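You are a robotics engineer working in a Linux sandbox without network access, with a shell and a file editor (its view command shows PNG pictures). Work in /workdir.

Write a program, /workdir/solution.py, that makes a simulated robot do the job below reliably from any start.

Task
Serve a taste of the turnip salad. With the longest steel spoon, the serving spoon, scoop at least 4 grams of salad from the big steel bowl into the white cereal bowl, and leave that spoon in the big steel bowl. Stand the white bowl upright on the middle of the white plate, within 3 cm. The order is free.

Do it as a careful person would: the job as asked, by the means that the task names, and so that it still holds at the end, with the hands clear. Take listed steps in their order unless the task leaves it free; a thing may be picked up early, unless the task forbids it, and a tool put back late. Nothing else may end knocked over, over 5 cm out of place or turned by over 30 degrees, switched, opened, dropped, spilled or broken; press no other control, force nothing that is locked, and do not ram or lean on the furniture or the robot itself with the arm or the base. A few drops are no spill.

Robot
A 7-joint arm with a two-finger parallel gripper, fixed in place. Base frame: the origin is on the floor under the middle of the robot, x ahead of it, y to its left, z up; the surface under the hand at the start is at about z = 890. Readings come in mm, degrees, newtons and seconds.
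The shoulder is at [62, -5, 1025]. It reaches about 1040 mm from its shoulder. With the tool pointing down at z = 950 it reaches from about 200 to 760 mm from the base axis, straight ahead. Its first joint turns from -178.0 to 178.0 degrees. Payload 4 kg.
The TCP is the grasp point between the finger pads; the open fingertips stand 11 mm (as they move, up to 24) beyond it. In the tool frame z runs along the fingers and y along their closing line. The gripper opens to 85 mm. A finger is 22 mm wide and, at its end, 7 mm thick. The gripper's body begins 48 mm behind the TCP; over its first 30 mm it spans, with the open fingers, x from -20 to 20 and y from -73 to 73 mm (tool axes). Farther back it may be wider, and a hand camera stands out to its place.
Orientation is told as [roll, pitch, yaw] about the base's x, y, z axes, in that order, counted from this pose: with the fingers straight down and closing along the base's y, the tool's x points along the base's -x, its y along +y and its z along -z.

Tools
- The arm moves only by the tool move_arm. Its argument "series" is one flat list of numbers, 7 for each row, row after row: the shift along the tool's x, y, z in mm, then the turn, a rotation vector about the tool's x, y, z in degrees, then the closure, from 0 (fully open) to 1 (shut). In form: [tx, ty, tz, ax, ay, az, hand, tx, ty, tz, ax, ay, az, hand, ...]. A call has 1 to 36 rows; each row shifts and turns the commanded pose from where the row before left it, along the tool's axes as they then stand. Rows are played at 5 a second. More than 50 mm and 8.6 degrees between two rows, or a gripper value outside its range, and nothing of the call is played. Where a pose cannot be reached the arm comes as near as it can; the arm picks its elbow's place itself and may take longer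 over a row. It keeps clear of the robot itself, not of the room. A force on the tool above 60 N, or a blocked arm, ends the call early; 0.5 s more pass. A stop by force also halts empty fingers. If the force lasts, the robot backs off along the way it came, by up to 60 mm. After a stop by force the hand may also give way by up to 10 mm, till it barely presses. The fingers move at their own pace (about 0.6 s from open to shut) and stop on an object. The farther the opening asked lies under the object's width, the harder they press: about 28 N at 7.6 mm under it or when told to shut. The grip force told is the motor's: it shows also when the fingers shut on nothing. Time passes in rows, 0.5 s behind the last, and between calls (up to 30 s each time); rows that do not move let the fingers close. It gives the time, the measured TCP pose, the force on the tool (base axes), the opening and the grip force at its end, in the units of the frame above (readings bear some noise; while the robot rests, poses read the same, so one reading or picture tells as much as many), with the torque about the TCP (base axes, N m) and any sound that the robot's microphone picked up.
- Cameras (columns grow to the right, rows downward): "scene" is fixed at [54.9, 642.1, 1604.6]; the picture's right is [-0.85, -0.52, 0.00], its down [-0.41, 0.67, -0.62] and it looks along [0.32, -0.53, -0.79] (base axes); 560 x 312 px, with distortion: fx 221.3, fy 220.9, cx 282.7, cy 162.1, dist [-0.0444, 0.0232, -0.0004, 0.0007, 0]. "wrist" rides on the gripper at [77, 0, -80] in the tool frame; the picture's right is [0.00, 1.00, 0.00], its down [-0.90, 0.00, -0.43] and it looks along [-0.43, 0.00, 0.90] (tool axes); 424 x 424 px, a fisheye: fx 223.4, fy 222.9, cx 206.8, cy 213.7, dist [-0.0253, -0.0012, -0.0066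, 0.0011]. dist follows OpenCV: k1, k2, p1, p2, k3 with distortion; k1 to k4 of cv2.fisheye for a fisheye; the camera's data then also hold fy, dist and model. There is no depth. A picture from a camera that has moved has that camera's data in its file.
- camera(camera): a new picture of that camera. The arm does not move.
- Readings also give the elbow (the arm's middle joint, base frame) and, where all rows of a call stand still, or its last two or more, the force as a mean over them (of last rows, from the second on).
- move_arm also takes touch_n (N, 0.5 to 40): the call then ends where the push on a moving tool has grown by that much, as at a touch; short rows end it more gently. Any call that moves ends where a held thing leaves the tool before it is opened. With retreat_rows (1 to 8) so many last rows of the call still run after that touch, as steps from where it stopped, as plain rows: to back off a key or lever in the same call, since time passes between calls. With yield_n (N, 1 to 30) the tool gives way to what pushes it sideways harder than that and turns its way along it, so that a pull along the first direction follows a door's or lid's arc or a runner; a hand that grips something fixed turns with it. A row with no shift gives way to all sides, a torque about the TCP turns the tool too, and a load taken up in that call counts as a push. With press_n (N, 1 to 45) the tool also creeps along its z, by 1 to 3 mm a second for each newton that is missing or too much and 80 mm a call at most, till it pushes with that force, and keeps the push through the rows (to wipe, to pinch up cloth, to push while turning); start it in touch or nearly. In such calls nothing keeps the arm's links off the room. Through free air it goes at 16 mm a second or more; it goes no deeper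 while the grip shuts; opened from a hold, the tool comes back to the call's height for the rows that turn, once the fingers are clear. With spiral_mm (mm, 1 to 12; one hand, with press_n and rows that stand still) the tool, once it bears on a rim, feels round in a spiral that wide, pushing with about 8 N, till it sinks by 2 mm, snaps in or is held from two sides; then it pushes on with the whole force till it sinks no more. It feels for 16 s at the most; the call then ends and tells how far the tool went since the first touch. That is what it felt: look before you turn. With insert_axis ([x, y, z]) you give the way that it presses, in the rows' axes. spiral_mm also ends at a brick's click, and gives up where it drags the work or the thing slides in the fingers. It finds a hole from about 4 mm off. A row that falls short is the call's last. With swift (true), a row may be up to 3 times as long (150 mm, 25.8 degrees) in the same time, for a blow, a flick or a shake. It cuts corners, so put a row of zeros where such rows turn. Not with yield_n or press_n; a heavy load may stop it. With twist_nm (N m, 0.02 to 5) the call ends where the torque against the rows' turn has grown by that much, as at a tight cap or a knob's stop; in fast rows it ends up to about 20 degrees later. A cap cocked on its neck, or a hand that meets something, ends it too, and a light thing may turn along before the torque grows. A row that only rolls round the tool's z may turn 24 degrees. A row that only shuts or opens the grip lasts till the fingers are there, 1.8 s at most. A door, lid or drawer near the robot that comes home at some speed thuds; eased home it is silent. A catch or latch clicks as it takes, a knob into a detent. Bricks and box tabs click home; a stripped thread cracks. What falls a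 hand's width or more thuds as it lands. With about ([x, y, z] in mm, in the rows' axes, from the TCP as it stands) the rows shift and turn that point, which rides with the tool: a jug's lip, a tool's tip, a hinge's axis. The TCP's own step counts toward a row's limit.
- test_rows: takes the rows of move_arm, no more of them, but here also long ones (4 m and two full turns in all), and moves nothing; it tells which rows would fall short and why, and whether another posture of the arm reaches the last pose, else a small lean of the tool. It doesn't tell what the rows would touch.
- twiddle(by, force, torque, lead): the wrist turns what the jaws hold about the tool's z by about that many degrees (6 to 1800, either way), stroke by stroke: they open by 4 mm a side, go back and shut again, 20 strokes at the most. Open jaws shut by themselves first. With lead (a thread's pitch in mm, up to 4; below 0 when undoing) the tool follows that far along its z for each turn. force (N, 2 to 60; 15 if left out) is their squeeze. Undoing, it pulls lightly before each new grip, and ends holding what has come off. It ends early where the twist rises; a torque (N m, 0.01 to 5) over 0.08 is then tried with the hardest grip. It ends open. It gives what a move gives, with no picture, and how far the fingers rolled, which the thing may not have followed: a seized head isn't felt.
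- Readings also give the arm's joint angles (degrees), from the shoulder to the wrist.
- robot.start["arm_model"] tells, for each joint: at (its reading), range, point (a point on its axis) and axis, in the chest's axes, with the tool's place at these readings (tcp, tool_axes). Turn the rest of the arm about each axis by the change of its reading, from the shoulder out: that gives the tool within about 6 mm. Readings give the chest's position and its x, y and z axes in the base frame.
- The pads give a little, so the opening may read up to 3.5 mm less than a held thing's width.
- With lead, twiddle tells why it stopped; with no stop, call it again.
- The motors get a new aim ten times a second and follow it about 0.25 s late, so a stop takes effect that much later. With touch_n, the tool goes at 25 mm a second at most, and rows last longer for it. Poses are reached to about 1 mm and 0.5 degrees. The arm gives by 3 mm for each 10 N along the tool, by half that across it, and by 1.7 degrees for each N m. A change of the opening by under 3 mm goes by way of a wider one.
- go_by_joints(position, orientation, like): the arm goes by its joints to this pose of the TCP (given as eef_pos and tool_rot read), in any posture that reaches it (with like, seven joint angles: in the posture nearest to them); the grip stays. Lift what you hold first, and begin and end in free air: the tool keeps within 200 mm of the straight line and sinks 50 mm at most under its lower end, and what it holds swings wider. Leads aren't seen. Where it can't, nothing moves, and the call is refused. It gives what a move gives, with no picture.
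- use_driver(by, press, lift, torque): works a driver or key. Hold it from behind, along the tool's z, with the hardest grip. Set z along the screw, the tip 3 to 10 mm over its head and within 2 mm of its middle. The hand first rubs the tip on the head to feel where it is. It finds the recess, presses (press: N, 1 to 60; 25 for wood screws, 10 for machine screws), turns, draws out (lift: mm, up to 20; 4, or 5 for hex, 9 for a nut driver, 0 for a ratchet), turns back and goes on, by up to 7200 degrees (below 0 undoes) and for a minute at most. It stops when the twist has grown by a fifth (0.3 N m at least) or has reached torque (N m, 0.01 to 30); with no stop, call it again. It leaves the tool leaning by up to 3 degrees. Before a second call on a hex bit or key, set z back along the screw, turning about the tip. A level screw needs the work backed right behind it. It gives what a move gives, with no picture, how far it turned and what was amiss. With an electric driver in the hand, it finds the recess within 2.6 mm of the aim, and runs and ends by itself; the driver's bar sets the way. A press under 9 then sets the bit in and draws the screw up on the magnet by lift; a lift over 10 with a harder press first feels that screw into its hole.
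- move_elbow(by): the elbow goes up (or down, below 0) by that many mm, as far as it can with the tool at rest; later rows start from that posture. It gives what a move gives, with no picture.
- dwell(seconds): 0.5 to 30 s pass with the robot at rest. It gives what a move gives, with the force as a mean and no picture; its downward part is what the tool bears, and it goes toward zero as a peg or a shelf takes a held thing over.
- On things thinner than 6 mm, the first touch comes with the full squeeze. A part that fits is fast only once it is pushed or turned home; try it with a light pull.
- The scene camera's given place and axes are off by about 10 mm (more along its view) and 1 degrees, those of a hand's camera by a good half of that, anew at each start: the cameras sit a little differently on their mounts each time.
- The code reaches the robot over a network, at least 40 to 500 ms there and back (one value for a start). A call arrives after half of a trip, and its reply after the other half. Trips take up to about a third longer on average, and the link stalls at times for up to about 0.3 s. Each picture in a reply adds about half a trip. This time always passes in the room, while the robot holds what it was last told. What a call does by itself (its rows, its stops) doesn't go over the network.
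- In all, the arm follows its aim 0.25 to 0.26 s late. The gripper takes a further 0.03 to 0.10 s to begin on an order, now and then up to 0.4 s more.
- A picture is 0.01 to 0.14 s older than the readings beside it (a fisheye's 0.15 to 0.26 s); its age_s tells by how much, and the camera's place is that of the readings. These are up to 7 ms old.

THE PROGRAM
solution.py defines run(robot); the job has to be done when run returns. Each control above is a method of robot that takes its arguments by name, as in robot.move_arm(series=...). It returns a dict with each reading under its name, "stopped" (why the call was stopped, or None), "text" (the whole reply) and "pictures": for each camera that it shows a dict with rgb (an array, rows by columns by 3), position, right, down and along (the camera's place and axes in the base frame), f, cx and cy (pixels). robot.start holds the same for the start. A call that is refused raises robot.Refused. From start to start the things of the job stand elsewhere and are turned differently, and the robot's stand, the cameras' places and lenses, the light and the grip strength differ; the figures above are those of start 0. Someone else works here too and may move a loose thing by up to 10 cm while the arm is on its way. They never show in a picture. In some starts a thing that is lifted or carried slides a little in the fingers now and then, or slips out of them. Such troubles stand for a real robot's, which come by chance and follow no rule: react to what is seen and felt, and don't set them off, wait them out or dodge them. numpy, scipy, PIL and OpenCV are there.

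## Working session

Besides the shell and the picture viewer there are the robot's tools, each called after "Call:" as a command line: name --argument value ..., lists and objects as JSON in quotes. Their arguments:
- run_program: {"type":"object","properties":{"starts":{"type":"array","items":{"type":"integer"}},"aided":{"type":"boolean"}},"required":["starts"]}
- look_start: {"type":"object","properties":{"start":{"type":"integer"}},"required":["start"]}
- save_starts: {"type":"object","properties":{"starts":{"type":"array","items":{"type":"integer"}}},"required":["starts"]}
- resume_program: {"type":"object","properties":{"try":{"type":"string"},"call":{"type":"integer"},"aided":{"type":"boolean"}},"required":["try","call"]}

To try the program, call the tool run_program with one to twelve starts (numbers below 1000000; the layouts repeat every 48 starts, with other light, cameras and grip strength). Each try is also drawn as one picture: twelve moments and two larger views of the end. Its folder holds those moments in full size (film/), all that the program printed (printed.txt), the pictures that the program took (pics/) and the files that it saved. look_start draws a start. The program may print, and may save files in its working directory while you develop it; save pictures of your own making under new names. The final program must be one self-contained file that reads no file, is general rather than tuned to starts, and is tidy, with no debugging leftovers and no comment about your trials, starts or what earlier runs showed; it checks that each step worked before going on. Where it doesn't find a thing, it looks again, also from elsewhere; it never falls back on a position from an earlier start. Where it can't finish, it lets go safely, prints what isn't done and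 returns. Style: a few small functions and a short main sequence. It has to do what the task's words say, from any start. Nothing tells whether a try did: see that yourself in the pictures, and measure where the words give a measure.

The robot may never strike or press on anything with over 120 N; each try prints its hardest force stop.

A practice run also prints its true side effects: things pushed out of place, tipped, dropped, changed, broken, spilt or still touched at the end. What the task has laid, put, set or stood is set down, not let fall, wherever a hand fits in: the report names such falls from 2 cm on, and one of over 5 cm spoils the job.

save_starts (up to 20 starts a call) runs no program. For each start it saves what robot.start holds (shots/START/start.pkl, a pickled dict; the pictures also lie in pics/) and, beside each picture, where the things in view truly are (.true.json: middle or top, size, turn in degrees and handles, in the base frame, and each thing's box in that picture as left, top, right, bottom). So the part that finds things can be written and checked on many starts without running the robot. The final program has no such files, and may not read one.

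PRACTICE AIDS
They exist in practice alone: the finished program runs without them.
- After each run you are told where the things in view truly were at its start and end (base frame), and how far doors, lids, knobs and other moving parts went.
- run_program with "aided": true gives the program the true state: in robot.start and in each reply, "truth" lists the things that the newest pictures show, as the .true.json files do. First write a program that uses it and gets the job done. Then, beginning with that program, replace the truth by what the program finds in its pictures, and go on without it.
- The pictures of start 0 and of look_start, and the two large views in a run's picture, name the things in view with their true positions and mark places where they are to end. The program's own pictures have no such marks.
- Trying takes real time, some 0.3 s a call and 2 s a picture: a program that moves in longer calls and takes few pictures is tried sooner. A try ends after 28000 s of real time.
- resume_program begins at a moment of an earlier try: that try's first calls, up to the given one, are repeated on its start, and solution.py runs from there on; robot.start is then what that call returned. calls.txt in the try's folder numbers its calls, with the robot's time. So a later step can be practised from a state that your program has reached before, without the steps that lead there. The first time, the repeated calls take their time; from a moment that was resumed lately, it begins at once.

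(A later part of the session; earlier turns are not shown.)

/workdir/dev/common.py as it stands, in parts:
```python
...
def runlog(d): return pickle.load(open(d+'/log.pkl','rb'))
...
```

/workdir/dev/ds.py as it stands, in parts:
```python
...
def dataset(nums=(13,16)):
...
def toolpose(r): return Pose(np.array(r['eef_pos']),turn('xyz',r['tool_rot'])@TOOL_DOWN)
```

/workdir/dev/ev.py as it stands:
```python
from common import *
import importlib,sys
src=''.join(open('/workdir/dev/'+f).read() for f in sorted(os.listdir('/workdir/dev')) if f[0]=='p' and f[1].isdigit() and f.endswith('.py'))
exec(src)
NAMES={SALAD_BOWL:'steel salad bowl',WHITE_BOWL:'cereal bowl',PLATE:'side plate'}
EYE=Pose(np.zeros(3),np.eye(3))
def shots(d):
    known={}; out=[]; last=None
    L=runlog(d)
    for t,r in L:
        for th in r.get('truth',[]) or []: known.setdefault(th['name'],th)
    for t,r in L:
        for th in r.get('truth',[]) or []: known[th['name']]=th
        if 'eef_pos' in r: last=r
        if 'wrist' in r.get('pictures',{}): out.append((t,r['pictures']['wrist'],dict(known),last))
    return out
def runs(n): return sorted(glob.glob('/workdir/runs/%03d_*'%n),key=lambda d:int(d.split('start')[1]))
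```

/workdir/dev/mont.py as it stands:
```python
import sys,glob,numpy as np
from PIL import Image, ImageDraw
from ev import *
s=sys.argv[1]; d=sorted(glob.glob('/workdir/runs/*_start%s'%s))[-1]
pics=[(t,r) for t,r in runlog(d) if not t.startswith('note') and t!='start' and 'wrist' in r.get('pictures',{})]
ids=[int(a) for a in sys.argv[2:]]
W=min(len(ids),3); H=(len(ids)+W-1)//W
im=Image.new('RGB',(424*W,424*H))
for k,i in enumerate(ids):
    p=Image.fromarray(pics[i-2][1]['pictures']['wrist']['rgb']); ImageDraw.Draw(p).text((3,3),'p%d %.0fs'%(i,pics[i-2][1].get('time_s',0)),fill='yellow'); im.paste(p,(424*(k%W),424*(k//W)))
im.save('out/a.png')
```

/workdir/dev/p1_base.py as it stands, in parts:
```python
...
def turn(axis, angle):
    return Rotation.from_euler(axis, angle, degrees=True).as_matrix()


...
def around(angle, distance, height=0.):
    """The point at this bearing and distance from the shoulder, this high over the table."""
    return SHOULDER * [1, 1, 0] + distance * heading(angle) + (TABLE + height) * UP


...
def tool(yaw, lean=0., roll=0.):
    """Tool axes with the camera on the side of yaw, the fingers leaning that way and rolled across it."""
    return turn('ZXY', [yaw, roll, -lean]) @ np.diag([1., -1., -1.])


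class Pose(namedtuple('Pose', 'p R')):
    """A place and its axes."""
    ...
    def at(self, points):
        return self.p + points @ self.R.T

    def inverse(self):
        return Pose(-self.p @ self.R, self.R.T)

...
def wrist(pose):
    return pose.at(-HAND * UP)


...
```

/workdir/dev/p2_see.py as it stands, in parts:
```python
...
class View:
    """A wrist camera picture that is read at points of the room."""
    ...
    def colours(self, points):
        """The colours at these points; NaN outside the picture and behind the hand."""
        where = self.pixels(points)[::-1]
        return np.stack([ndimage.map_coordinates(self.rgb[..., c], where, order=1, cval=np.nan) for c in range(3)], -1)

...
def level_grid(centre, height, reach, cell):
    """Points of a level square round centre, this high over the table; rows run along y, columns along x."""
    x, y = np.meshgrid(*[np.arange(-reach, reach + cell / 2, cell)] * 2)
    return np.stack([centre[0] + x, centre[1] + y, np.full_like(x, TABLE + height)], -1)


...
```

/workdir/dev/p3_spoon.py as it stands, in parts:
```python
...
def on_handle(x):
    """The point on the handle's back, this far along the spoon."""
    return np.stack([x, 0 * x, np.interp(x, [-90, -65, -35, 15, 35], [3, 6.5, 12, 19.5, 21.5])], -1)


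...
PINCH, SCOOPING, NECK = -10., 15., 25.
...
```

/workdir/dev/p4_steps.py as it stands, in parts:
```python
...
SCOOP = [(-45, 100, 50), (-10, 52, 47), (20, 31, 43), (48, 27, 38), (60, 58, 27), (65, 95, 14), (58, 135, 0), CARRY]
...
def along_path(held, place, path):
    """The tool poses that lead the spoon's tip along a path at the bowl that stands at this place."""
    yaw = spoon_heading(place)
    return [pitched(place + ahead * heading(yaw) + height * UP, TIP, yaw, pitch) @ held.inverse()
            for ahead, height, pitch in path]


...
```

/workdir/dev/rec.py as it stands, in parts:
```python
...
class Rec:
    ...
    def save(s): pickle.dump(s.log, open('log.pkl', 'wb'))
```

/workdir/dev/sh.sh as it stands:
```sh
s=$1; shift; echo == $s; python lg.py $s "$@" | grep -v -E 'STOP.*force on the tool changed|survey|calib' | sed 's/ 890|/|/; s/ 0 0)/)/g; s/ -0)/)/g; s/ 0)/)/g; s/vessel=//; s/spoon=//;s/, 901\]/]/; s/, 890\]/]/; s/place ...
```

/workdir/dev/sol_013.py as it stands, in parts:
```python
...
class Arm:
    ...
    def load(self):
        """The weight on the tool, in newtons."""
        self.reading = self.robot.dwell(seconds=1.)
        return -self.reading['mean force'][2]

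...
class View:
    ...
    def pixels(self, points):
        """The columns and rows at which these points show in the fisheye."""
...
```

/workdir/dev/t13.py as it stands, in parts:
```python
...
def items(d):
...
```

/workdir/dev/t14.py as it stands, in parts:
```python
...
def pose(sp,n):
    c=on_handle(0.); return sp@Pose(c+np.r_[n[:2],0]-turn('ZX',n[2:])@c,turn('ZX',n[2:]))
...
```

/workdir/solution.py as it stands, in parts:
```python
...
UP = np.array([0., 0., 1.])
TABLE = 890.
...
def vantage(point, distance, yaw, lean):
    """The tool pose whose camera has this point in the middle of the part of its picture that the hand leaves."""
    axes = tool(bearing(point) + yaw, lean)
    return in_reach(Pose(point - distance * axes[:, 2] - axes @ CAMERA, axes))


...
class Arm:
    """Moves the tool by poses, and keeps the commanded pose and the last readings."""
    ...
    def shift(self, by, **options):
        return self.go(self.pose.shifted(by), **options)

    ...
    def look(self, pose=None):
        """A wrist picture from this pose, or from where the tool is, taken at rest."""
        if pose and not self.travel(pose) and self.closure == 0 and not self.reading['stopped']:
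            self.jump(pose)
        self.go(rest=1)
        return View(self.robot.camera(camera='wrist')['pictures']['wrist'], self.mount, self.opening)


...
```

View /workdir/dev/out/a.png

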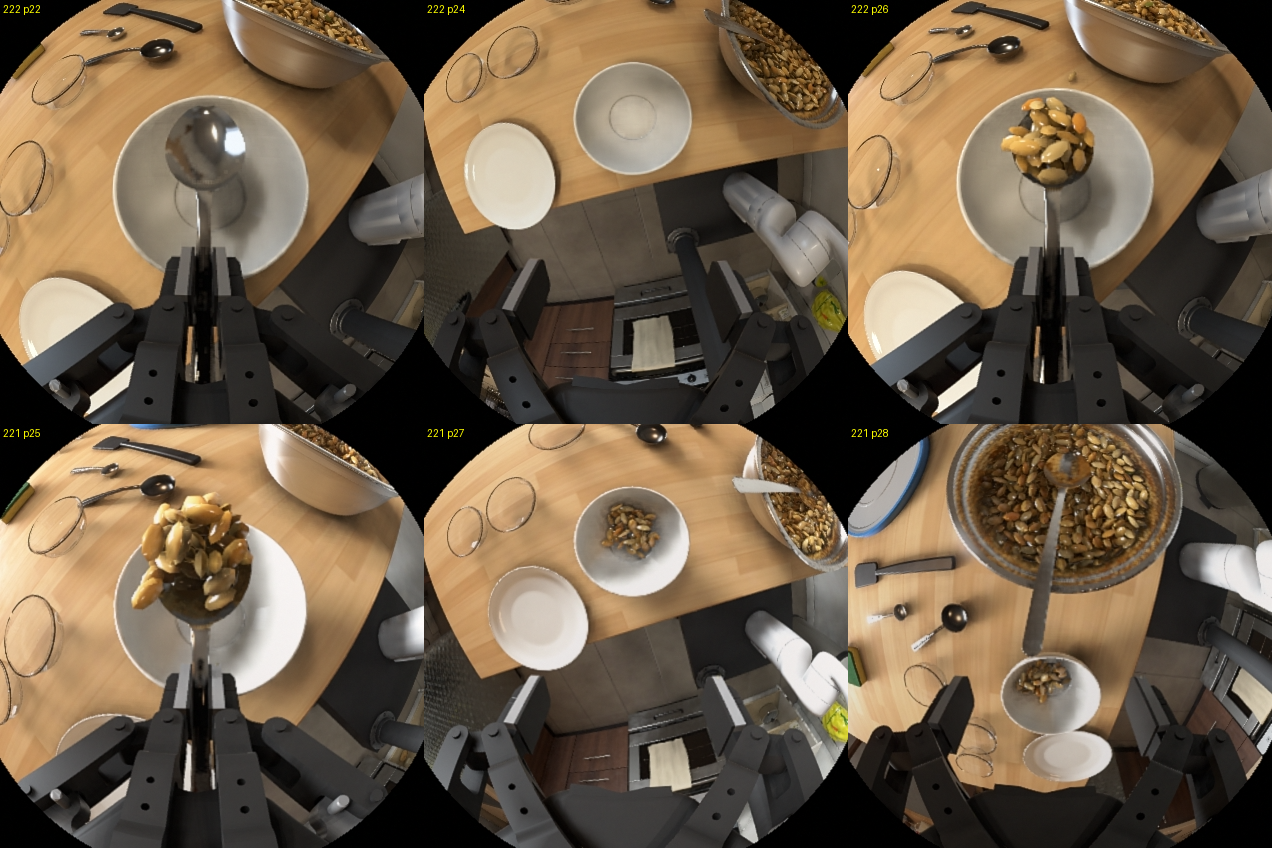

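```bash
cd /workdir/dev; cat > piv2.py <<'E'
from ds import *
import sys
def truepose(th):
    return th
for n in (16,17,18,19):
  for d in runs(n):
    L=runlog(d); known={}; last=None; row=None
    for t,r in L:
        if t=='note:resting': rest=Pose(*r['spoon']); tr=known['serving spoon']
        if t=='note:regripped':
            T=toolpose(last); row=dict(op=last['opening'],gf=last['gripper_force'],held=T.inverse()@rest,c0=T.inverse().at(np.array(tr['centre'],float)))
        if t=='note:area' and row and 'c1' in row:
            h=row['held']; est=h.at(np.array([0,0,11.]))
            ax=h.R[:,0]; up=h.R[:,2]
            print(d[-3:],'op %.1f gf %.0f'%(row['op'],row['gf']),'err along %.0f up %.0f'%((row['c0']-est)@ax,(row['c0']-est)@up),'| moved along %.0f up %.0f'%((row['c1']-row['c0'])@ax,(row['c1']-row['c0'])@up),'tilt',row['tilt'],'want %.0f'%row['want'],'op %.1f'%row['op1'],'area',r['area']); row=None
        if t.startswith('note'): continue
        if 'eef_pos' in r: last=r
        for th in r.get('truth',[]) or []: known[th['name']]=th
        if row and 'pour' in t and 'wrist' in r.get('pictures',{}) and 'c1' not in row:
            th=known['serving spoon']; T=toolpose(last); row['c1']=T.inverse().at(np.array(th['centre'],float)); row['tilt']=[v for k,v in th.items() if 'tilt' in k or 'tip' in k]; row['want']=-np.degrees(np.arcsin((T@row['held']).R[2,0])); row['op1']=last['opening']
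print(th)
E
python piv2.py | cut -c1-260
```

```text
102 op 9.2 gf 40 err along 3 up -2 | moved along -1 up 1 tilt [5] want -8 op 9.2 area 0
102 op 9.2 gf 40 err along 0 up -2 | moved along 0 up 1 tilt [41] want -49 op 9.2 area 0
102 op 9.0 gf 40 err along 1 up 0 | moved along -0 up -1 tilt [5] want -7 op 9.0 area 0
102 op 8.9 gf 40 err along 2 up 3 | moved along -1 up -1 tilt [2] want -8 op 8.9 area 0
104 op 9.4 gf 38 err along 2 up 1 | moved along -0 up -0 tilt [7] want -14 op 9.4 area 0
104 op 9.1 gf 38 err along 3 up -2 | moved along -0 up -0 tilt [4] want -8 op 9.1 area 3748
108 op 9.4 gf 40 err along 1 up -0 | moved along -1 up 1 tilt [3] want -8 op 9.4 area 2032
116 op 8.8 gf 30 err along -6 up 1 | moved along 0 up -0 tilt [8] want -7 op 8.8 area 1994
116 op 9.3 gf 31 err along 3 up 0 | moved along -1 up -0 tilt [3] want -8 op 9.3 area 3726
118 op 9.4 gf 42 err along 1 up -0 | moved along -0 up -0 tilt [8] want -15 op 9.4 area 0
118 op 9.5 gf 42 err along 5 up -4 | moved along -3 up 4 tilt [6] want -21 op 9.5 area 3279
122 op 8.9 gf 36 err along -6 up 3 | moved along 0 up -1 tilt [9] want -7 op 8.9 area 0
122 op 9.2 gf 37 err along 1 up 1 | moved along -1 up -0 tilt [5] want -8 op 9.2 area 0
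122 op 9.1 gf 37 err along 2 up 2 | moved along -1 up 0 tilt [5] want -5 op 9.1 area 0
122 op 9.0 gf 37 err along 2 up -2 | moved along 0 up 0 tilt [6] want -12 op 9.0 area 0
122 op 9.3 gf 37 err along 3 up -3 | moved along -0 up -1 tilt [2] want -8 op 9.3 area 0
122 op 8.7 gf 37 err along -3 up 1 | moved along -1 up 0 tilt [8] want -8 op 8.7 area 0
122 op 9.2 gf 37 err along 3 up -3 | moved along 0 up 1 tilt [2] want -8 op 9.2 area 0
122 op 9.1 gf 37 err along 2 up 0 | moved along -0 up -1 tilt [5] want -14 op 9.1 area 0
137 op 8.9 gf 36 err along 1 up -0 | moved along 0 up 0 tilt [6] want -8 op 8.9 area 2606
139 op 9.3 gf 41 err along 1 up 0 | moved along 0 up -0 tilt [10] want -12 op 9.3 area 2008
141 op 9.0 gf 44 err along -2 up -1 | moved along 0 up 1 tilt [4] want -4 op 9.0 area 0
141 op 9.4 gf 44 err along 4 up -1 | moved along -0 up 0 tilt [4] want -8 op 9.4 area 0
141 op 9.8 gf 43 err along 3 up 6 | moved along -0 up -0 tilt [47] want -49 op 9.7 area 0
141 op 9.6 gf 44 err along 3 up 2 | moved along 1 up -0 tilt [12] want -8 op 9.6 area 0
141 op 9.5 gf 44 err along 2 up 1 | moved along 0 up -0 tilt [7] want -8 op 9.5 area 0
141 op 8.9 gf 44 err along 2 up 2 | moved along 1 up -0 tilt [5] want -6 op 8.9 area 0
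141 op 9.1 gf 44 err along 2 up 1 | moved along -1 up 0 tilt [6] want -7 op 9.1 area 0
141 op 9.3 gf 44 err along -2 up -0 | moved along 0 up -0 tilt [8] want -8 op 9.3 area 0
150 op 9.3 gf 42 err along -2 up 0 | moved along -1 up 1 tilt [2] want -4 op 8.7 area 2016
170 op 9.4 gf 35 err along 1 up -1 | moved along -1 up 1 tilt [13] want -4 op 9.4 area 3323
189 op 8.2 gf 30 err along -13 up 5 | moved along 1 up -1 tilt [9] want -4 op 8.2 area 141
189 op 9.2 gf 29 err along 3 up -1 | moved along -0 up 0 tilt [7] want -4 op 9.2 area 3326
189 op 9.3 gf 30 err along 1 up -1 | moved along 0 up 0 tilt [2] want -4 op 9.3 area 4476
199 op 8.4 gf 42 err along -7 up 1 | moved along -0 up -0 tilt [5] want -4 op 8.4 area 1647
205 op 9.0 gf 33 err along -0 up -0 | moved along -1 up -1 tilt [3] want -4 op 9.0 area 2426
214 op 9.5 gf 36 err along -15 up -1 | moved along -1 up -0 tilt [5] want -4 op 9.5 area 2073
221 op 9.4 gf 39 err along 1 up -1 | moved along 0 up -1 tilt [2] want -4 op 9.4 area 3928
222 op 10.2 gf 34 err along 2 up 0 | moved along 14 up -15 tilt [15] want -4 op 10.2 area 0
222 op 10.6 gf 34 err along 17 up -8 | moved along -2 up -1 tilt [17] want -4 op 10.6 area 2658
226 op 9.1 gf 41 err along 1 up -6 | moved along -0 up 0 tilt [6] want -4 op 9.1 area 4583
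228 op 9.2 gf 27 err along 0 up -1 | moved along -0 up 1 tilt [13] want -4 op 9.2 area 5246
232 op 8.8 gf 38 err along -5 up 1 | moved along 0 up -1 tilt [3] want -4 op 8.8 area 2884
233 op 9.3 gf 28 err along 0 up -1 | moved along -1 up 1 tilt [3] want -4 op 9.3 area 2911
234 op 9.2 gf 38 err along 3 up 1 | moved along -0 up 1 tilt [5] want -4 op 9.2 area 2851
239 op 9.5 gf 29 err along 5 up -2 | moved along -1 up 1 tilt [17] want -4 op 9.5 area 3650
{'name': 'small glass prep bowl', 'centre': [549.0, 311.0, 913.0], 'size': [91.0, 87.0, 47.0], 'yaw': 170.0, 'tilt': 0, 'foot_top_z': [890.0, 937.0]}
```

```bash
cd /workdir/dev; ls ../runs/019_start221/film | tail -4; python - <<'E'
from PIL import Image
a=Image.open('/workdir/runs/019_start221/film.png').crop((0,600,1280,1000)); b=Image.open('/workdir/runs/019_start222/film.png').crop((0,600,1280,1000))
im=Image.new('RGB',(1280,800)); im.paste(a,(0,0)); im.paste(b,(0,400)); im.save('out/a.png')
E
```

```text
08_183s.png
09_205s.png
10_244s.png
11_286s.png
```

View /workdir/dev/out/a.png

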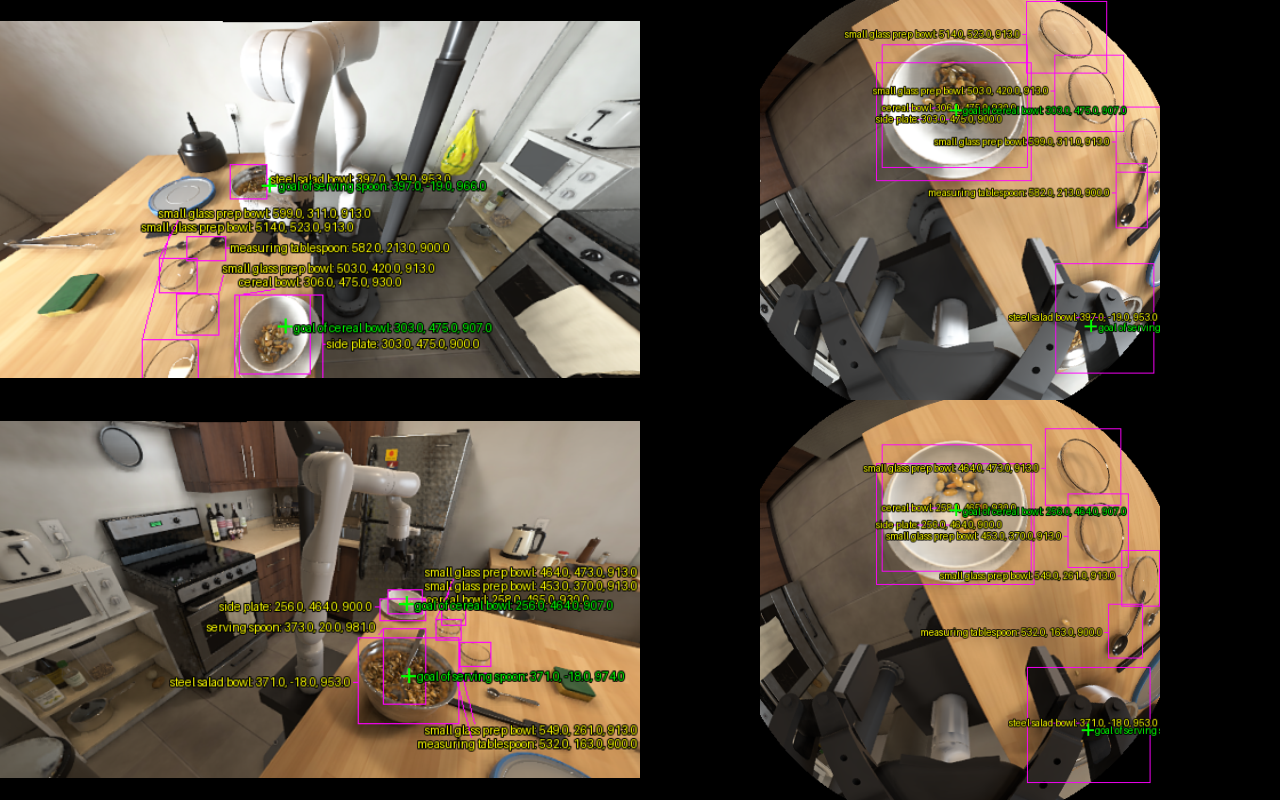

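```bash
cd /workdir/dev; cat > topv.py <<'E'
import sys
from ds import *
from PIL import Image, ImageDraw
s=sys.argv[1]; n=int(sorted(glob.glob('/workdir/runs/*_start%s'%s))[-1].split('/')[-1][:3])
X=[x for x in dataset((n,)) if x['s']==s]
c=np.array([float(sys.argv[2]),float(sys.argv[3]),0]); ims=[]
for i in sys.argv[4:]:
    x=X[int(i)-1]; v=View(x['pic'],x['mount'],85); v.rgb=x['pic']['rgb'].astype(np.float32)
    im=Image.fromarray(np.nan_to_num(v.colours(level_grid(c,3,212,1.)))[:424,:424].astype(np.uint8)); ImageDraw.Draw(im).text((3,3),'p%s %s'%(i,x['kind']),fill='yellow'); ims.append(im)
W=min(3,len(ims)); out=Image.new('RGB',(424*W,424*((len(ims)+W-1)//W)))
for k,im in enumerate(ims): out.paste(im,(424*(k%W),424*(k//W)))
out.save('out/a.png')
E
python topv.py 221 370 170 24 25 26 27 28 34
```

```text
(no output)
```

View /workdir/dev/out/a.png

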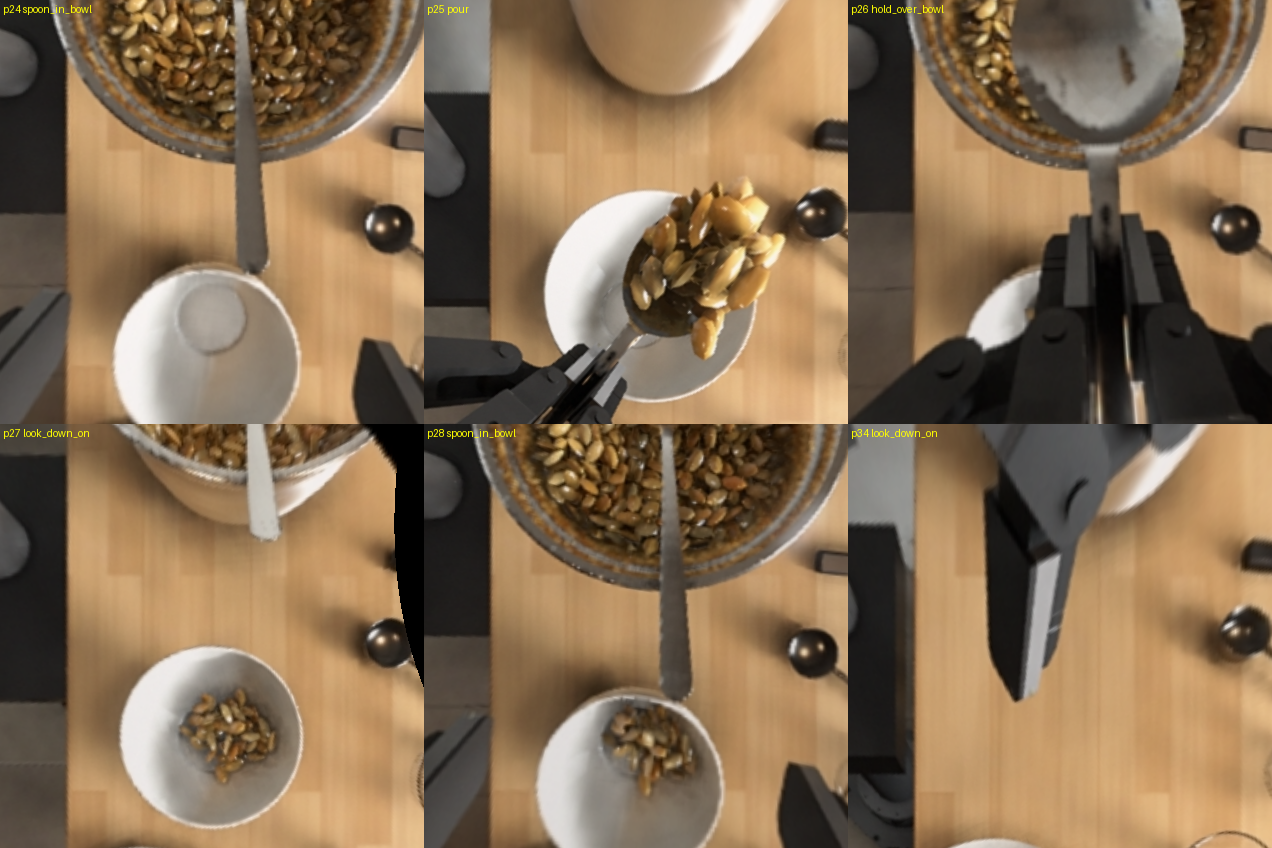

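```bash
cd /workdir/dev; sh sh.sh 221 | sed -n '3,/regauge/p'; python mont.py 221 26 29 30 31 33 34
```

```text
67s p11 locate steel bowl [397,-20] 0.83 true [397,-19]
76s p13 spoon (727 498|-27) 0.83 true [729,498] y-27 t0
80s p14 plan grip=(25.0,0,30,20) (727 468|-7) 
90s p15 still (731 503|-30) off=5.94 0.70 op 26.4 true [729,498] y-27 t0
95s p16 still (731 503|-30) off=5.92 0.70 op 26.4 true [729,498] y-27 t0
97s p16 gripped op 9.0 
102s p16 slid op 9.0 
114s p18 spoon (726 472|-8) 0.74 true [728,472] y-8 t14
118s p19 roll (726 472|-8) roll=-16.00 true [728,472] y-8 t14
118s p19 grip grip=(-10.0,0,50,np.float64(-16.0)) 
125s p20 still (729 478|-11) off=5.99 0.66 op 26.5 true [728,472] y-8 t14
131s p21 still (728 477|-10) off=5.19 0.60 op 26.5 true [728,472] y-8 t14
133s p21 gripped op 11.3 
137s p21 up op 11.3 
143s p22 regauge (402 102 1137|-93 34 -1) 0.49 op 11.3 true [401,94,1145] y-92 t36
```

View /workdir/dev/out/a.png

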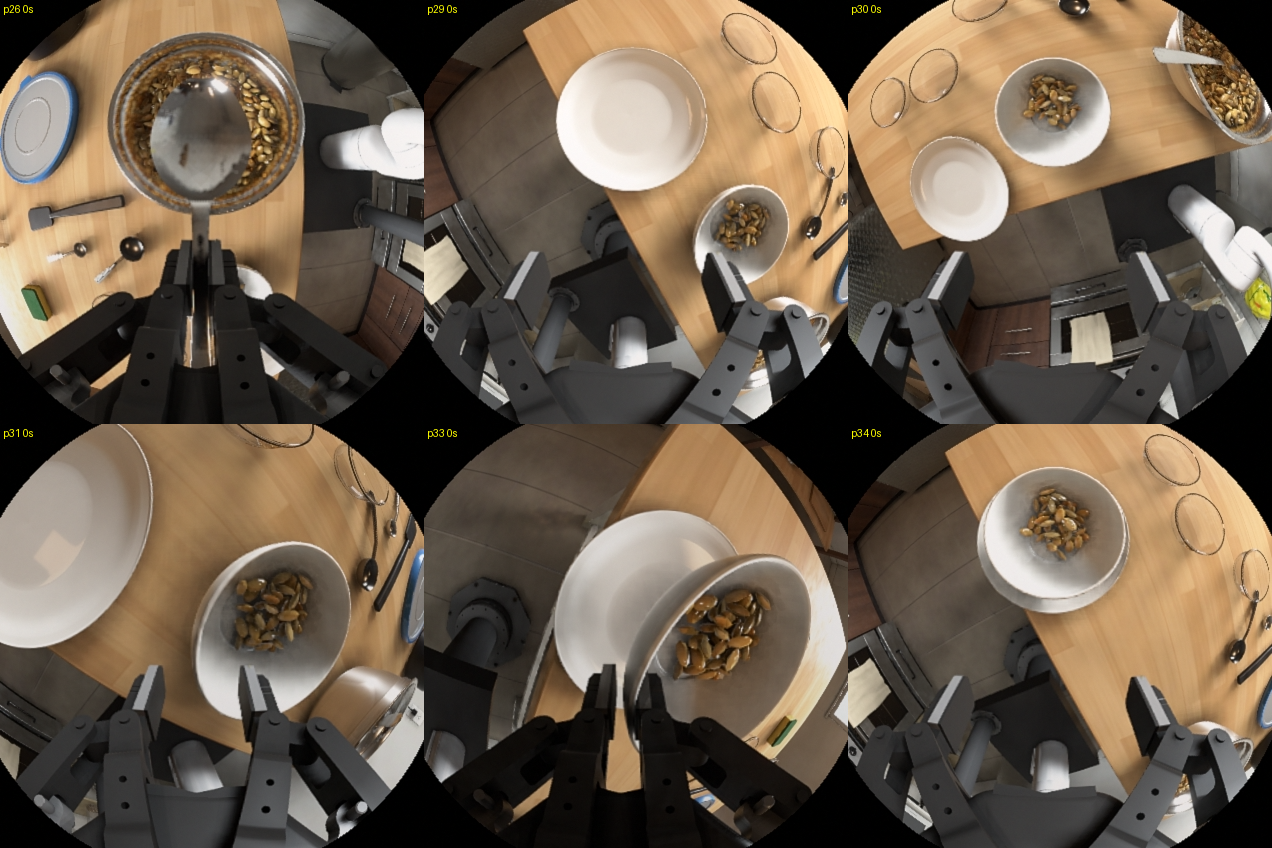

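```bash
cd /workdir/dev; ls ../runs/019_start221/film; cat > diffp.py <<'E'
import sys
from ds import *
from PIL import Image
s=sys.argv[1]; n=int(sorted(glob.glob('/workdir/runs/*_start%s'%s))[-1].split('/')[-1][:3])
X=[x for x in dataset((n,)) if x['s']==s]; out=Image.new('RGB',(1272,424))
ids=[int(a) for a in sys.argv[2:]]
for k in range(len(ids)//2):
    a,b=[cv2.GaussianBlur(X[i-1]['pic']['rgb'].astype(np.float32),(0,0),1) for i in ids[2*k:2*k+2]]
    out.paste(Image.fromarray(np.clip(128+3*(b-a),0,255).astype(np.uint8)),(424*k,0))
out.save('out/a.png')
E
python diffp.py 221 23 26 24 28 11 27; grep -i -n "sound\|thud" ../runs/019_start221/calls.txt | head; python - <<'E'
from ev import *
for s in (221,222):
  for t,r in runlog('/workdir/runs/019_start%d'%s):
    if not t.startswith('note') and ('sound' in r.get('text','') or 'heard' in r.get('text','')): print(s,r['time_s'],t[-30:],[l for l in r['text'].split('\n') if 'sound' in l or 'heard' in l])
E
```

```text
00_0s.png
01_22s.png
02_41s.png
03_65s.png
04_84s.png
05_101s.png
06_120s.png
07_145s.png
08_183s.png
09_205s.png
10_244s.png
11_286s.png
```

View /workdir/dev/out/a.png

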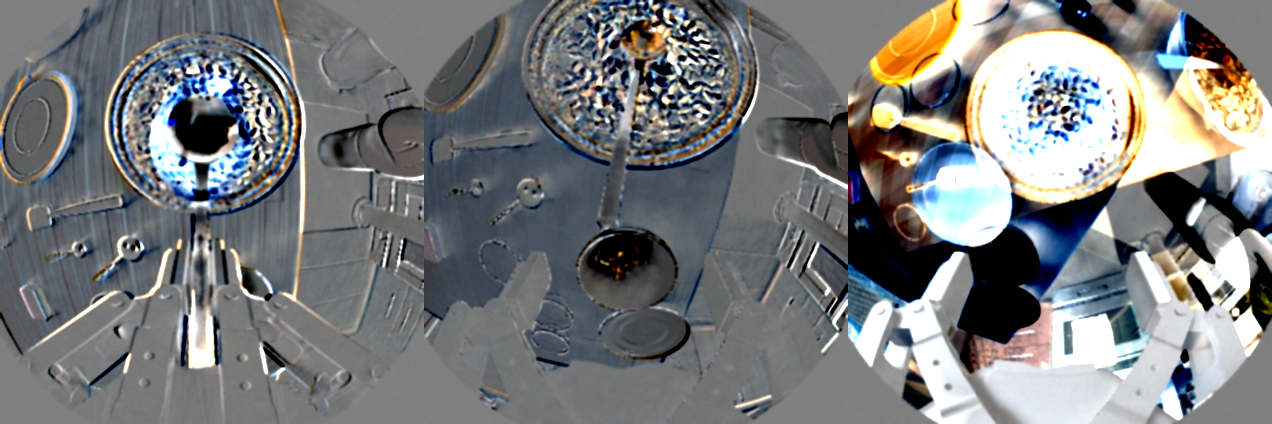

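```bash
cd /workdir/dev; tail -2 ../runs/019_start221/calls.txt; cp ../solution.py sol_019.py; cat p[0-9]_*.py > ../solution.py; cat >> ../solution.py <<'E'

def note(*a, **k): pass
def run(robot):
    arm = Arm(robot)
    arm.shift(60 * UP)
    for x, y, yaw in ((560, 130, 60), (610, -60, 80), (480, -230, 80), (300, -230, 60)):
        arm.look(vantage(np.array([x, y, TABLE]), 340, yaw, 0))
E
python -c "import sys; sys.path.insert(0,'/workdir'); import solution"
```

```text
149 285.4 s move_arm
150 285.5 s camera
```

Call:
resume_program --try "019_start221" --call 149

```text
start 221: the program ran to its end; ended at 305 s after 13 calls; force stops 0; side effects: something was spilt; picture: runs/020_start221/film.png
truly, at the start (base frame, mm): serving spoon middle [729.0, 498.0, 901.0], turned -27.0 degrees; steel salad bowl middle [397.0, -19.0, 953.0], turned -83.0 degrees; cereal bowl middle [370.0, 270.0, 924.0], turned 90.0 degrees; side plate middle [303.0, 475.0, 900.0], turned 88.0 degrees
truly, at the end (base frame, mm): serving spoon middle [401.0, 35.0, 990.0], turned -92.0 degrees; steel salad bowl middle [397.0, -19.0, 953.0], turned -83.0 degrees; cereal bowl middle [306.0, 475.0, 930.0], turned 159.0 degrees; side plate middle [303.0, 475.0, 900.0], turned 88.0 degrees
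truly, parts that move: processor spindle turns from 0 (shut) to 360 (open) degrees: 0 at the start, 0 to 0 on the way, 0 at the end
```

```bash
cd /workdir/dev; python - <<'E'
import glob
from PIL import Image
F=sorted(glob.glob('/workdir/runs/020_start221/pics/*wrist.png'))[-4:]; print(F)
im=Image.new('RGB',(1272,1100))
for k,f in enumerate(F): im.paste(Image.open(f).resize((636,636),Image.LANCZOS).crop((0,0,636,550)),(636*(k%2),550*(k//2)))
im.save('out/a.png')
E
```

```text
['/workdir/runs/020_start221/pics/185_wrist.png', '/workdir/runs/020_start221/pics/188_wrist.png', '/workdir/runs/020_start221/pics/191_wrist.png', '/workdir/runs/020_start221/pics/194_wrist.png']
```

View /workdir/dev/out/a.png

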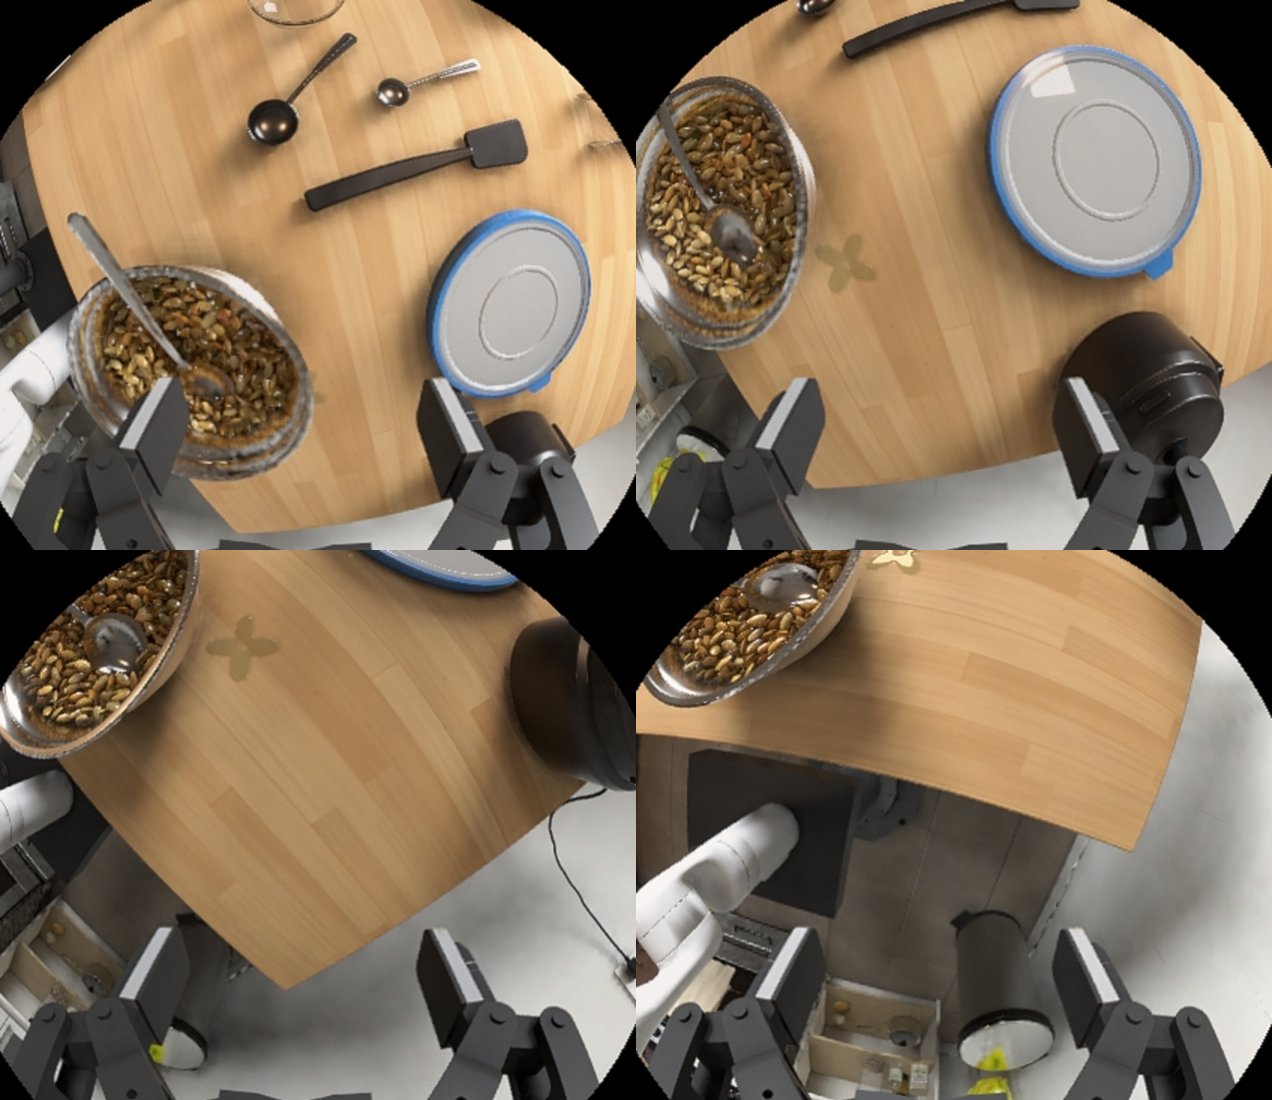

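```bash
cd /workdir/dev; grep -n "^SCOOP\|^CARRY\|^POUR" sol_013.py; python - <<'E'
from ev import *
import json
from PIL import Image
from scipy.optimize import least_squares
for n,(u,v) in ((188,((846-636)/1.5,263/1.5)),(191,(243/1.5,(648-550)/1.5))):
    j=json.load(open('/workdir/runs/020_start221/pics/%d_wrist.json'%n)); j['rgb']=np.array(Image.open('/workdir/runs/020_start221/pics/%d_wrist.png'%n).convert('RGB')); j.setdefault('f',j.get('fx'))
    V=View(j,EYE,85); print(least_squares(lambda p:V.pixels(np.array([*p,TABLE]))-[u,v],[450,-100]).x-[397,-19])
for s in (221,222):
  for t,r in runlog('/workdir/runs/019_start%d'%s):
    if 'force' in r and ('scoop' in t or 'lay_in_bowl/go' in t): print(s,round(r['time_s']),t[-18:],np.round(r['force'],1),np.round(r['eef_pos']))
E
```

```text
713:SCOOP = [(-25, 100, 55), (-5, 52, 52), (38, 46, 38), (72, 60, 26), (77, 100, 12), (60, 135, 0), (45, 205, -8)]
714:CARRY = (40, 205, -8)
715:POUR = [(42, 125, -4), (25, 60, 30), (8, 42, 62), (0, 45, 85)]
[  78.60929224 -103.45413211]
[  79.39184204 -105.65315474]
221 147 rve/lay_in_bowl/go [ 0.3  0.3 -1.1] [ 398.   61. 1132.]
221 150 rve/lay_in_bowl/go [-0.9  0.3 -0.7] [ 399.   51. 1068.]
221 155 rve/lay_in_bowl/go [-0.4  0.3  0.3] [ 399.   52. 1023.]
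221 175 serve/scoop/go [-0.7  0.1 -0.7] [ 403.  104. 1082.]
221 183 serve/scoop/go [ 0.1 -0.5 -0.5] [ 401.   53. 1061.]
221 184 serve/scoop/go [-0.4  0.8 -1.6] [ 401.   55. 1067.]
221 208 rve/lay_in_bowl/go [ 0.1 -0.4 -0.3] [ 400.   20. 1108.]
221 211 rve/lay_in_bowl/go [-0.4 -0.7 -1.2] [ 399.   17. 1043.]
221 216 rve/lay_in_bowl/go [ 0.2  0.8 -1.4] [400.  17. 996.]
222 122 rve/lay_in_bowl/go [ 0.5  0.2 -0.5] [ 372.   32. 1121.]
222 125 rve/lay_in_bowl/go [ 0.3 -0.2 -0.7] [ 374.   27. 1056.]
222 130 rve/lay_in_bowl/go [ 0.7  0.2 -0.1] [ 372.   27. 1014.]
222 157 serve/scoop/go [-1.  -1.  -0.8] [ 378.   94. 1081.]
222 165 serve/scoop/go [-0.4  1.  -0.9] [ 374.   48. 1062.]
222 166 serve/scoop/go [-0.4  0.4  0.2] [ 375.   51. 1068.]
222 189 rve/lay_in_bowl/go [-0.2  0.1 -1.9] [ 375.   17. 1110.]
222 192 rve/lay_in_bowl/go [ 0.5 -1.  -0.9] [ 374.   13. 1044.]
222 197 rve/lay_in_bowl/go [ 0.6 -0.9 -0.4] [374.  11. 996.]
222 225 serve/scoop/go [ 0.  -0.9 -0.1] [ 375.  100. 1079.]
222 233 serve/scoop/go [-0.5 -1.  -0.9] [ 373.   51. 1060.]
222 234 serve/scoop/go [-0.6  0.4 -1. ] [ 373.   54. 1067.]
222 257 rve/lay_in_bowl/go [-0.5 -0.3 -0.7] [ 372.   22. 1109.]
222 260 rve/lay_in_bowl/go [-0.2  0.  -0.1] [ 373.   18. 1041.]
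222 265 rve/lay_in_bowl/go [-1.1 -0.3  0.9] [372.  16. 997.]
```

```bash
cd /workdir/dev; ls ../runs/016_start104; grep -h "^SCOOP\|^CARRY" ../runs/016_start104/*.py 2>/dev/null; awk '$2>154 && $2<186' ../runs/019_start221/calls.txt | tr '\n' ';'; cat p[0-9]_*.py > ../solution.py; cat >> ../solution.py <<'E'

def note(*a, **k): pass
def run(robot):
    arm = Arm(robot)
    arm.closure = 1. if arm.opening < 20 else 0.
    arm.shift(70 * UP, step=15)
    arm.shift(np.array([150., -130., 0.]), step=20)
    arm.look()
E
python topv.py 222 340 110 22 26 28 31 32 35
```

```text
calls.txt
film
film.png
log.pkl
pics
printed.txt
solution.py
CARRY = (42, 205, -8)
SCOOP = [(-45, 100, 50), (-10, 55, 46), (20, 36, 41), (48, 32, 36), (60, 60, 26), (65, 95, 14), (58, 135, 0), CARRY]
87 154.9 s move_arm;88 156.5 s move_arm;89 158.2 s move_arm;90 159.9 s move_arm;91 161.7 s move_arm;92 162.6 s move_arm;93 162.7 s camera;94 166.3 s move_arm;95 168.0 s move_arm;96 170.8 s move_arm;97 172.5 s move_arm;98 174.8 s move_arm;99 182.7 s move_arm;100 184.2 s move_arm;
```

View /workdir/dev/out/a.png

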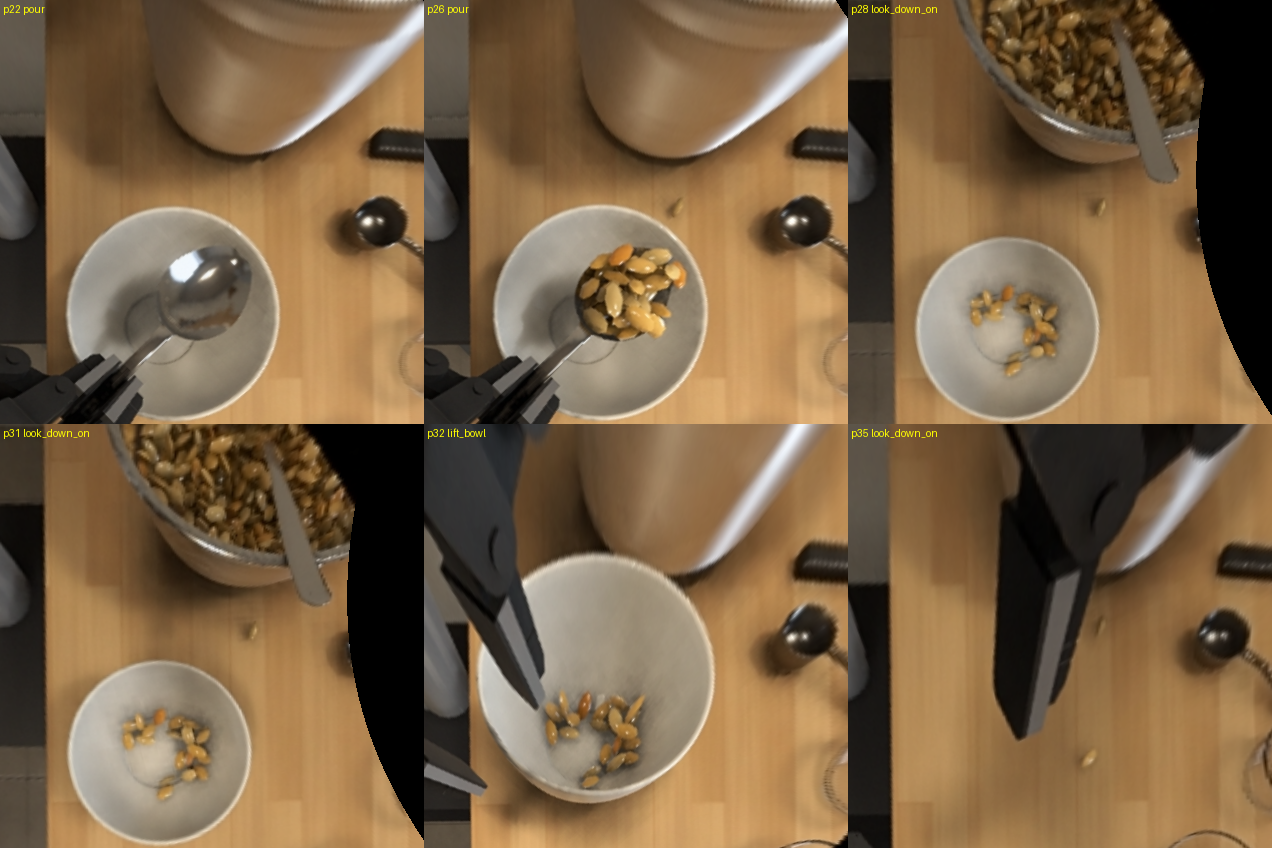

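```bash
cd /workdir/dev; ls -d ../runs/*start29 ../runs/*start77; python - <<'E'
from ds import *
from PIL import Image, ImageDraw
P=np.array([476.,-123,TABLE]); B=np.array([397,-19,TABLE]); ims=[]
for x in dataset((13,19)):
    if x['s'] not in('29','221'): continue
    v=View(x['pic'],x['mount'],85)
    if np.isnan(v.colours(P[None])).any(): continue
    q=P+(v.pose.p-P)*126/(v.pose.p[2]-TABLE); clear=np.linalg.norm((q-B)[:2])-122
    if clear>-15:
        v.rgb=x['pic']['rgb'].astype(np.float32); im=Image.fromarray(np.nan_to_num(v.colours(level_grid(P,1,105,1.))).astype(np.uint8)); ImageDraw.Draw(im).text((3,3),'%s %s %.0fs'%(x['s'],x['kind'],x['last']['time_s']),fill='yellow'); ims.append(im)
print(len(ims)); out=Image.new('RGB',(211*6,211*max(1,(len(ims)+5)//6)))
for k,im in enumerate(ims): out.paste(im,(211*(k%6),211*(k//6)))
out.save('out/a.png')
E
```

```text
../runs/009_start29
3ls: cannot access '../runs/*start77': No such file or directory
```

View /workdir/dev/out/a.png

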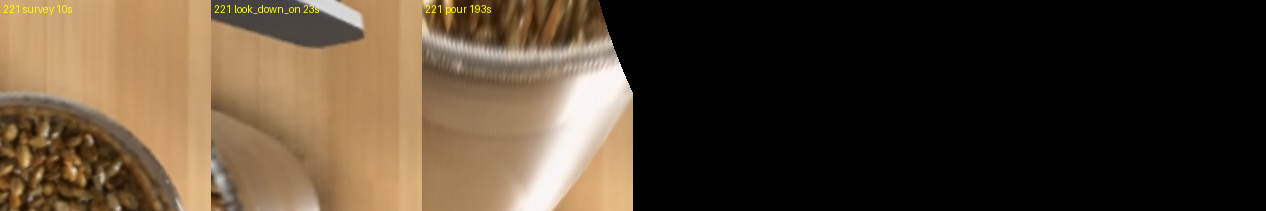

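Call:
resume_program --try "019_start221" --call 100

```text
start 221: the program ran to its end; ended at 190 s after 4 calls; force stops 0; side effects: spilled 31 ml or g; serving spoon is still touched; something was spilt; picture: runs/021_start221/film.png
truly, at the start (base frame, mm): serving spoon middle [729.0, 498.0, 901.0], turned -27.0 degrees; steel salad bowl middle [397.0, -19.0, 953.0], turned -83.0 degrees; cereal bowl middle [370.0, 270.0, 924.0], turned 90.0 degrees; side plate middle [303.0, 475.0, 900.0], turned 88.0 degrees
truly, at the end (base frame, mm): serving spoon middle [551.0, -61.0, 1125.0], turned -92.0 degrees; steel salad bowl middle [397.0, -19.0, 953.0], turned -83.0 degrees; cereal bowl middle [370.0, 270.0, 924.0], turned 90.0 degrees; side plate middle [303.0, 475.0, 900.0], turned 88.0 degrees; salad bowl lid middle [778.0, -99.0, 900.0], turned -70.0 degrees; black spatula middle [678.0, 108.0, 896.0], turned 6.0 degrees; measuring tablespoon middle [582.0, 213.0, 900.0], turned 38.0 degrees; processor spindle middle [772.0, -374.0, 1089.0], turned to 0.0 degrees (shut 0.0, open 360.0); measuring teaspoon middle [709.0, 198.0, 897.0], turned 15.0 degrees; food processor base middle [774.0, -374.0, 966.0], turned 90.0 degrees; small glass prep bowl middle [599.0, 311.0, 913.0], turned 170.0 degrees
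truly, parts that move: processor spindle turns from 0 (shut) to 360 (open) degrees: 0 at the start, 0 to 0 on the way, 0 at the end
```

```bash
cd /workdir/dev; python - <<'E'
import glob
from PIL import Image
F=sorted(glob.glob('/workdir/runs/021_start221/pics/*wrist.png'))[-1:]; print(F)
Image.open(F[0]).resize((700,700),Image.LANCZOS).save('out/a.png')
E
```

```text
['/workdir/runs/021_start221/pics/128_wrist.png']
```

View /workdir/dev/out/a.png

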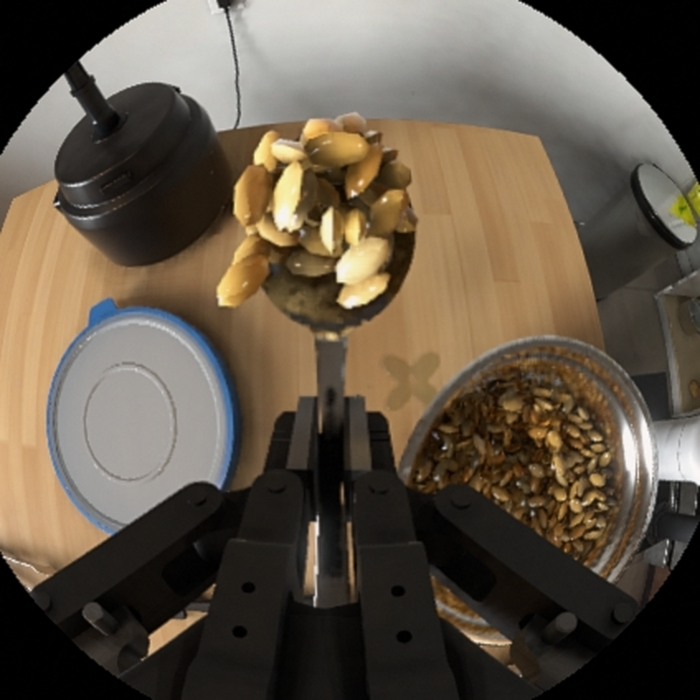

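```bash
cd /workdir/dev; cat > t43.py <<'E'
from ev import *
from scipy.spatial.transform import Slerp
def clear(path,slide=0,droop=0):
    held=Pose(on_handle(SCOOPING),tool(0,30)).inverse(); place=around(0,400); P=along_path(held,place,path); out=[]
    R=turn('y',droop); true=held@Pose(on_handle(SCOOPING)-R@on_handle(SCOOPING)+[slide,0,0],R)
    for a,b in zip(P,P[1:]):
        m=1e9
        for f in np.linspace(0,1,9):
            T=Pose(a.p+f*(b.p-a.p),Slerp([0,1],Rotation.from_matrix([a.R,b.R]))(f).as_matrix())
            pts=(T@true).at(on_handle(np.arange(-133.,50))-[0,0,3])-place
            r=np.hypot(pts[:,0],pts[:,1]); i=np.abs(r-119).argmin(); m=min(m,pts[i,2]-126)
        out.append(round(m))
    return out
if __name__=='__main__':
    print('now',clear(SCOOP),clear(SCOOP,15),clear(SCOOP,0,-10))
    print('013',clear([(-25,100,55),(-5,52,52),(38,46,38),(72,60,26),(77,100,12),(60,135,0),(45,205,-8)]))
E
python t43.py; python - <<'E'
from ds import *
from PIL import Image
X=[x for x in dataset((19,)) if x['kind']=='pour']; out=Image.new('RGB',(212*6,212*2))
from PIL import ImageDraw
for k,x in enumerate(X[:12]):
    im=Image.fromarray(x['pic']['rgb']).crop((100,30,312,242)); ImageDraw.Draw(im).text((3,3),x['s'],fill='blue'); out.paste(im,(212*(k%6),212*(k//6)))
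out.save('out/a.png')
E
```

```text
now [29, 16, 9, 5, -1, -5, -5] [27, 13, 7, 2, -3, -7, -7] [23, 4, -6, -9, -13, -16, -16]
013 [52, 23, 7, -2, -5, -5]
```

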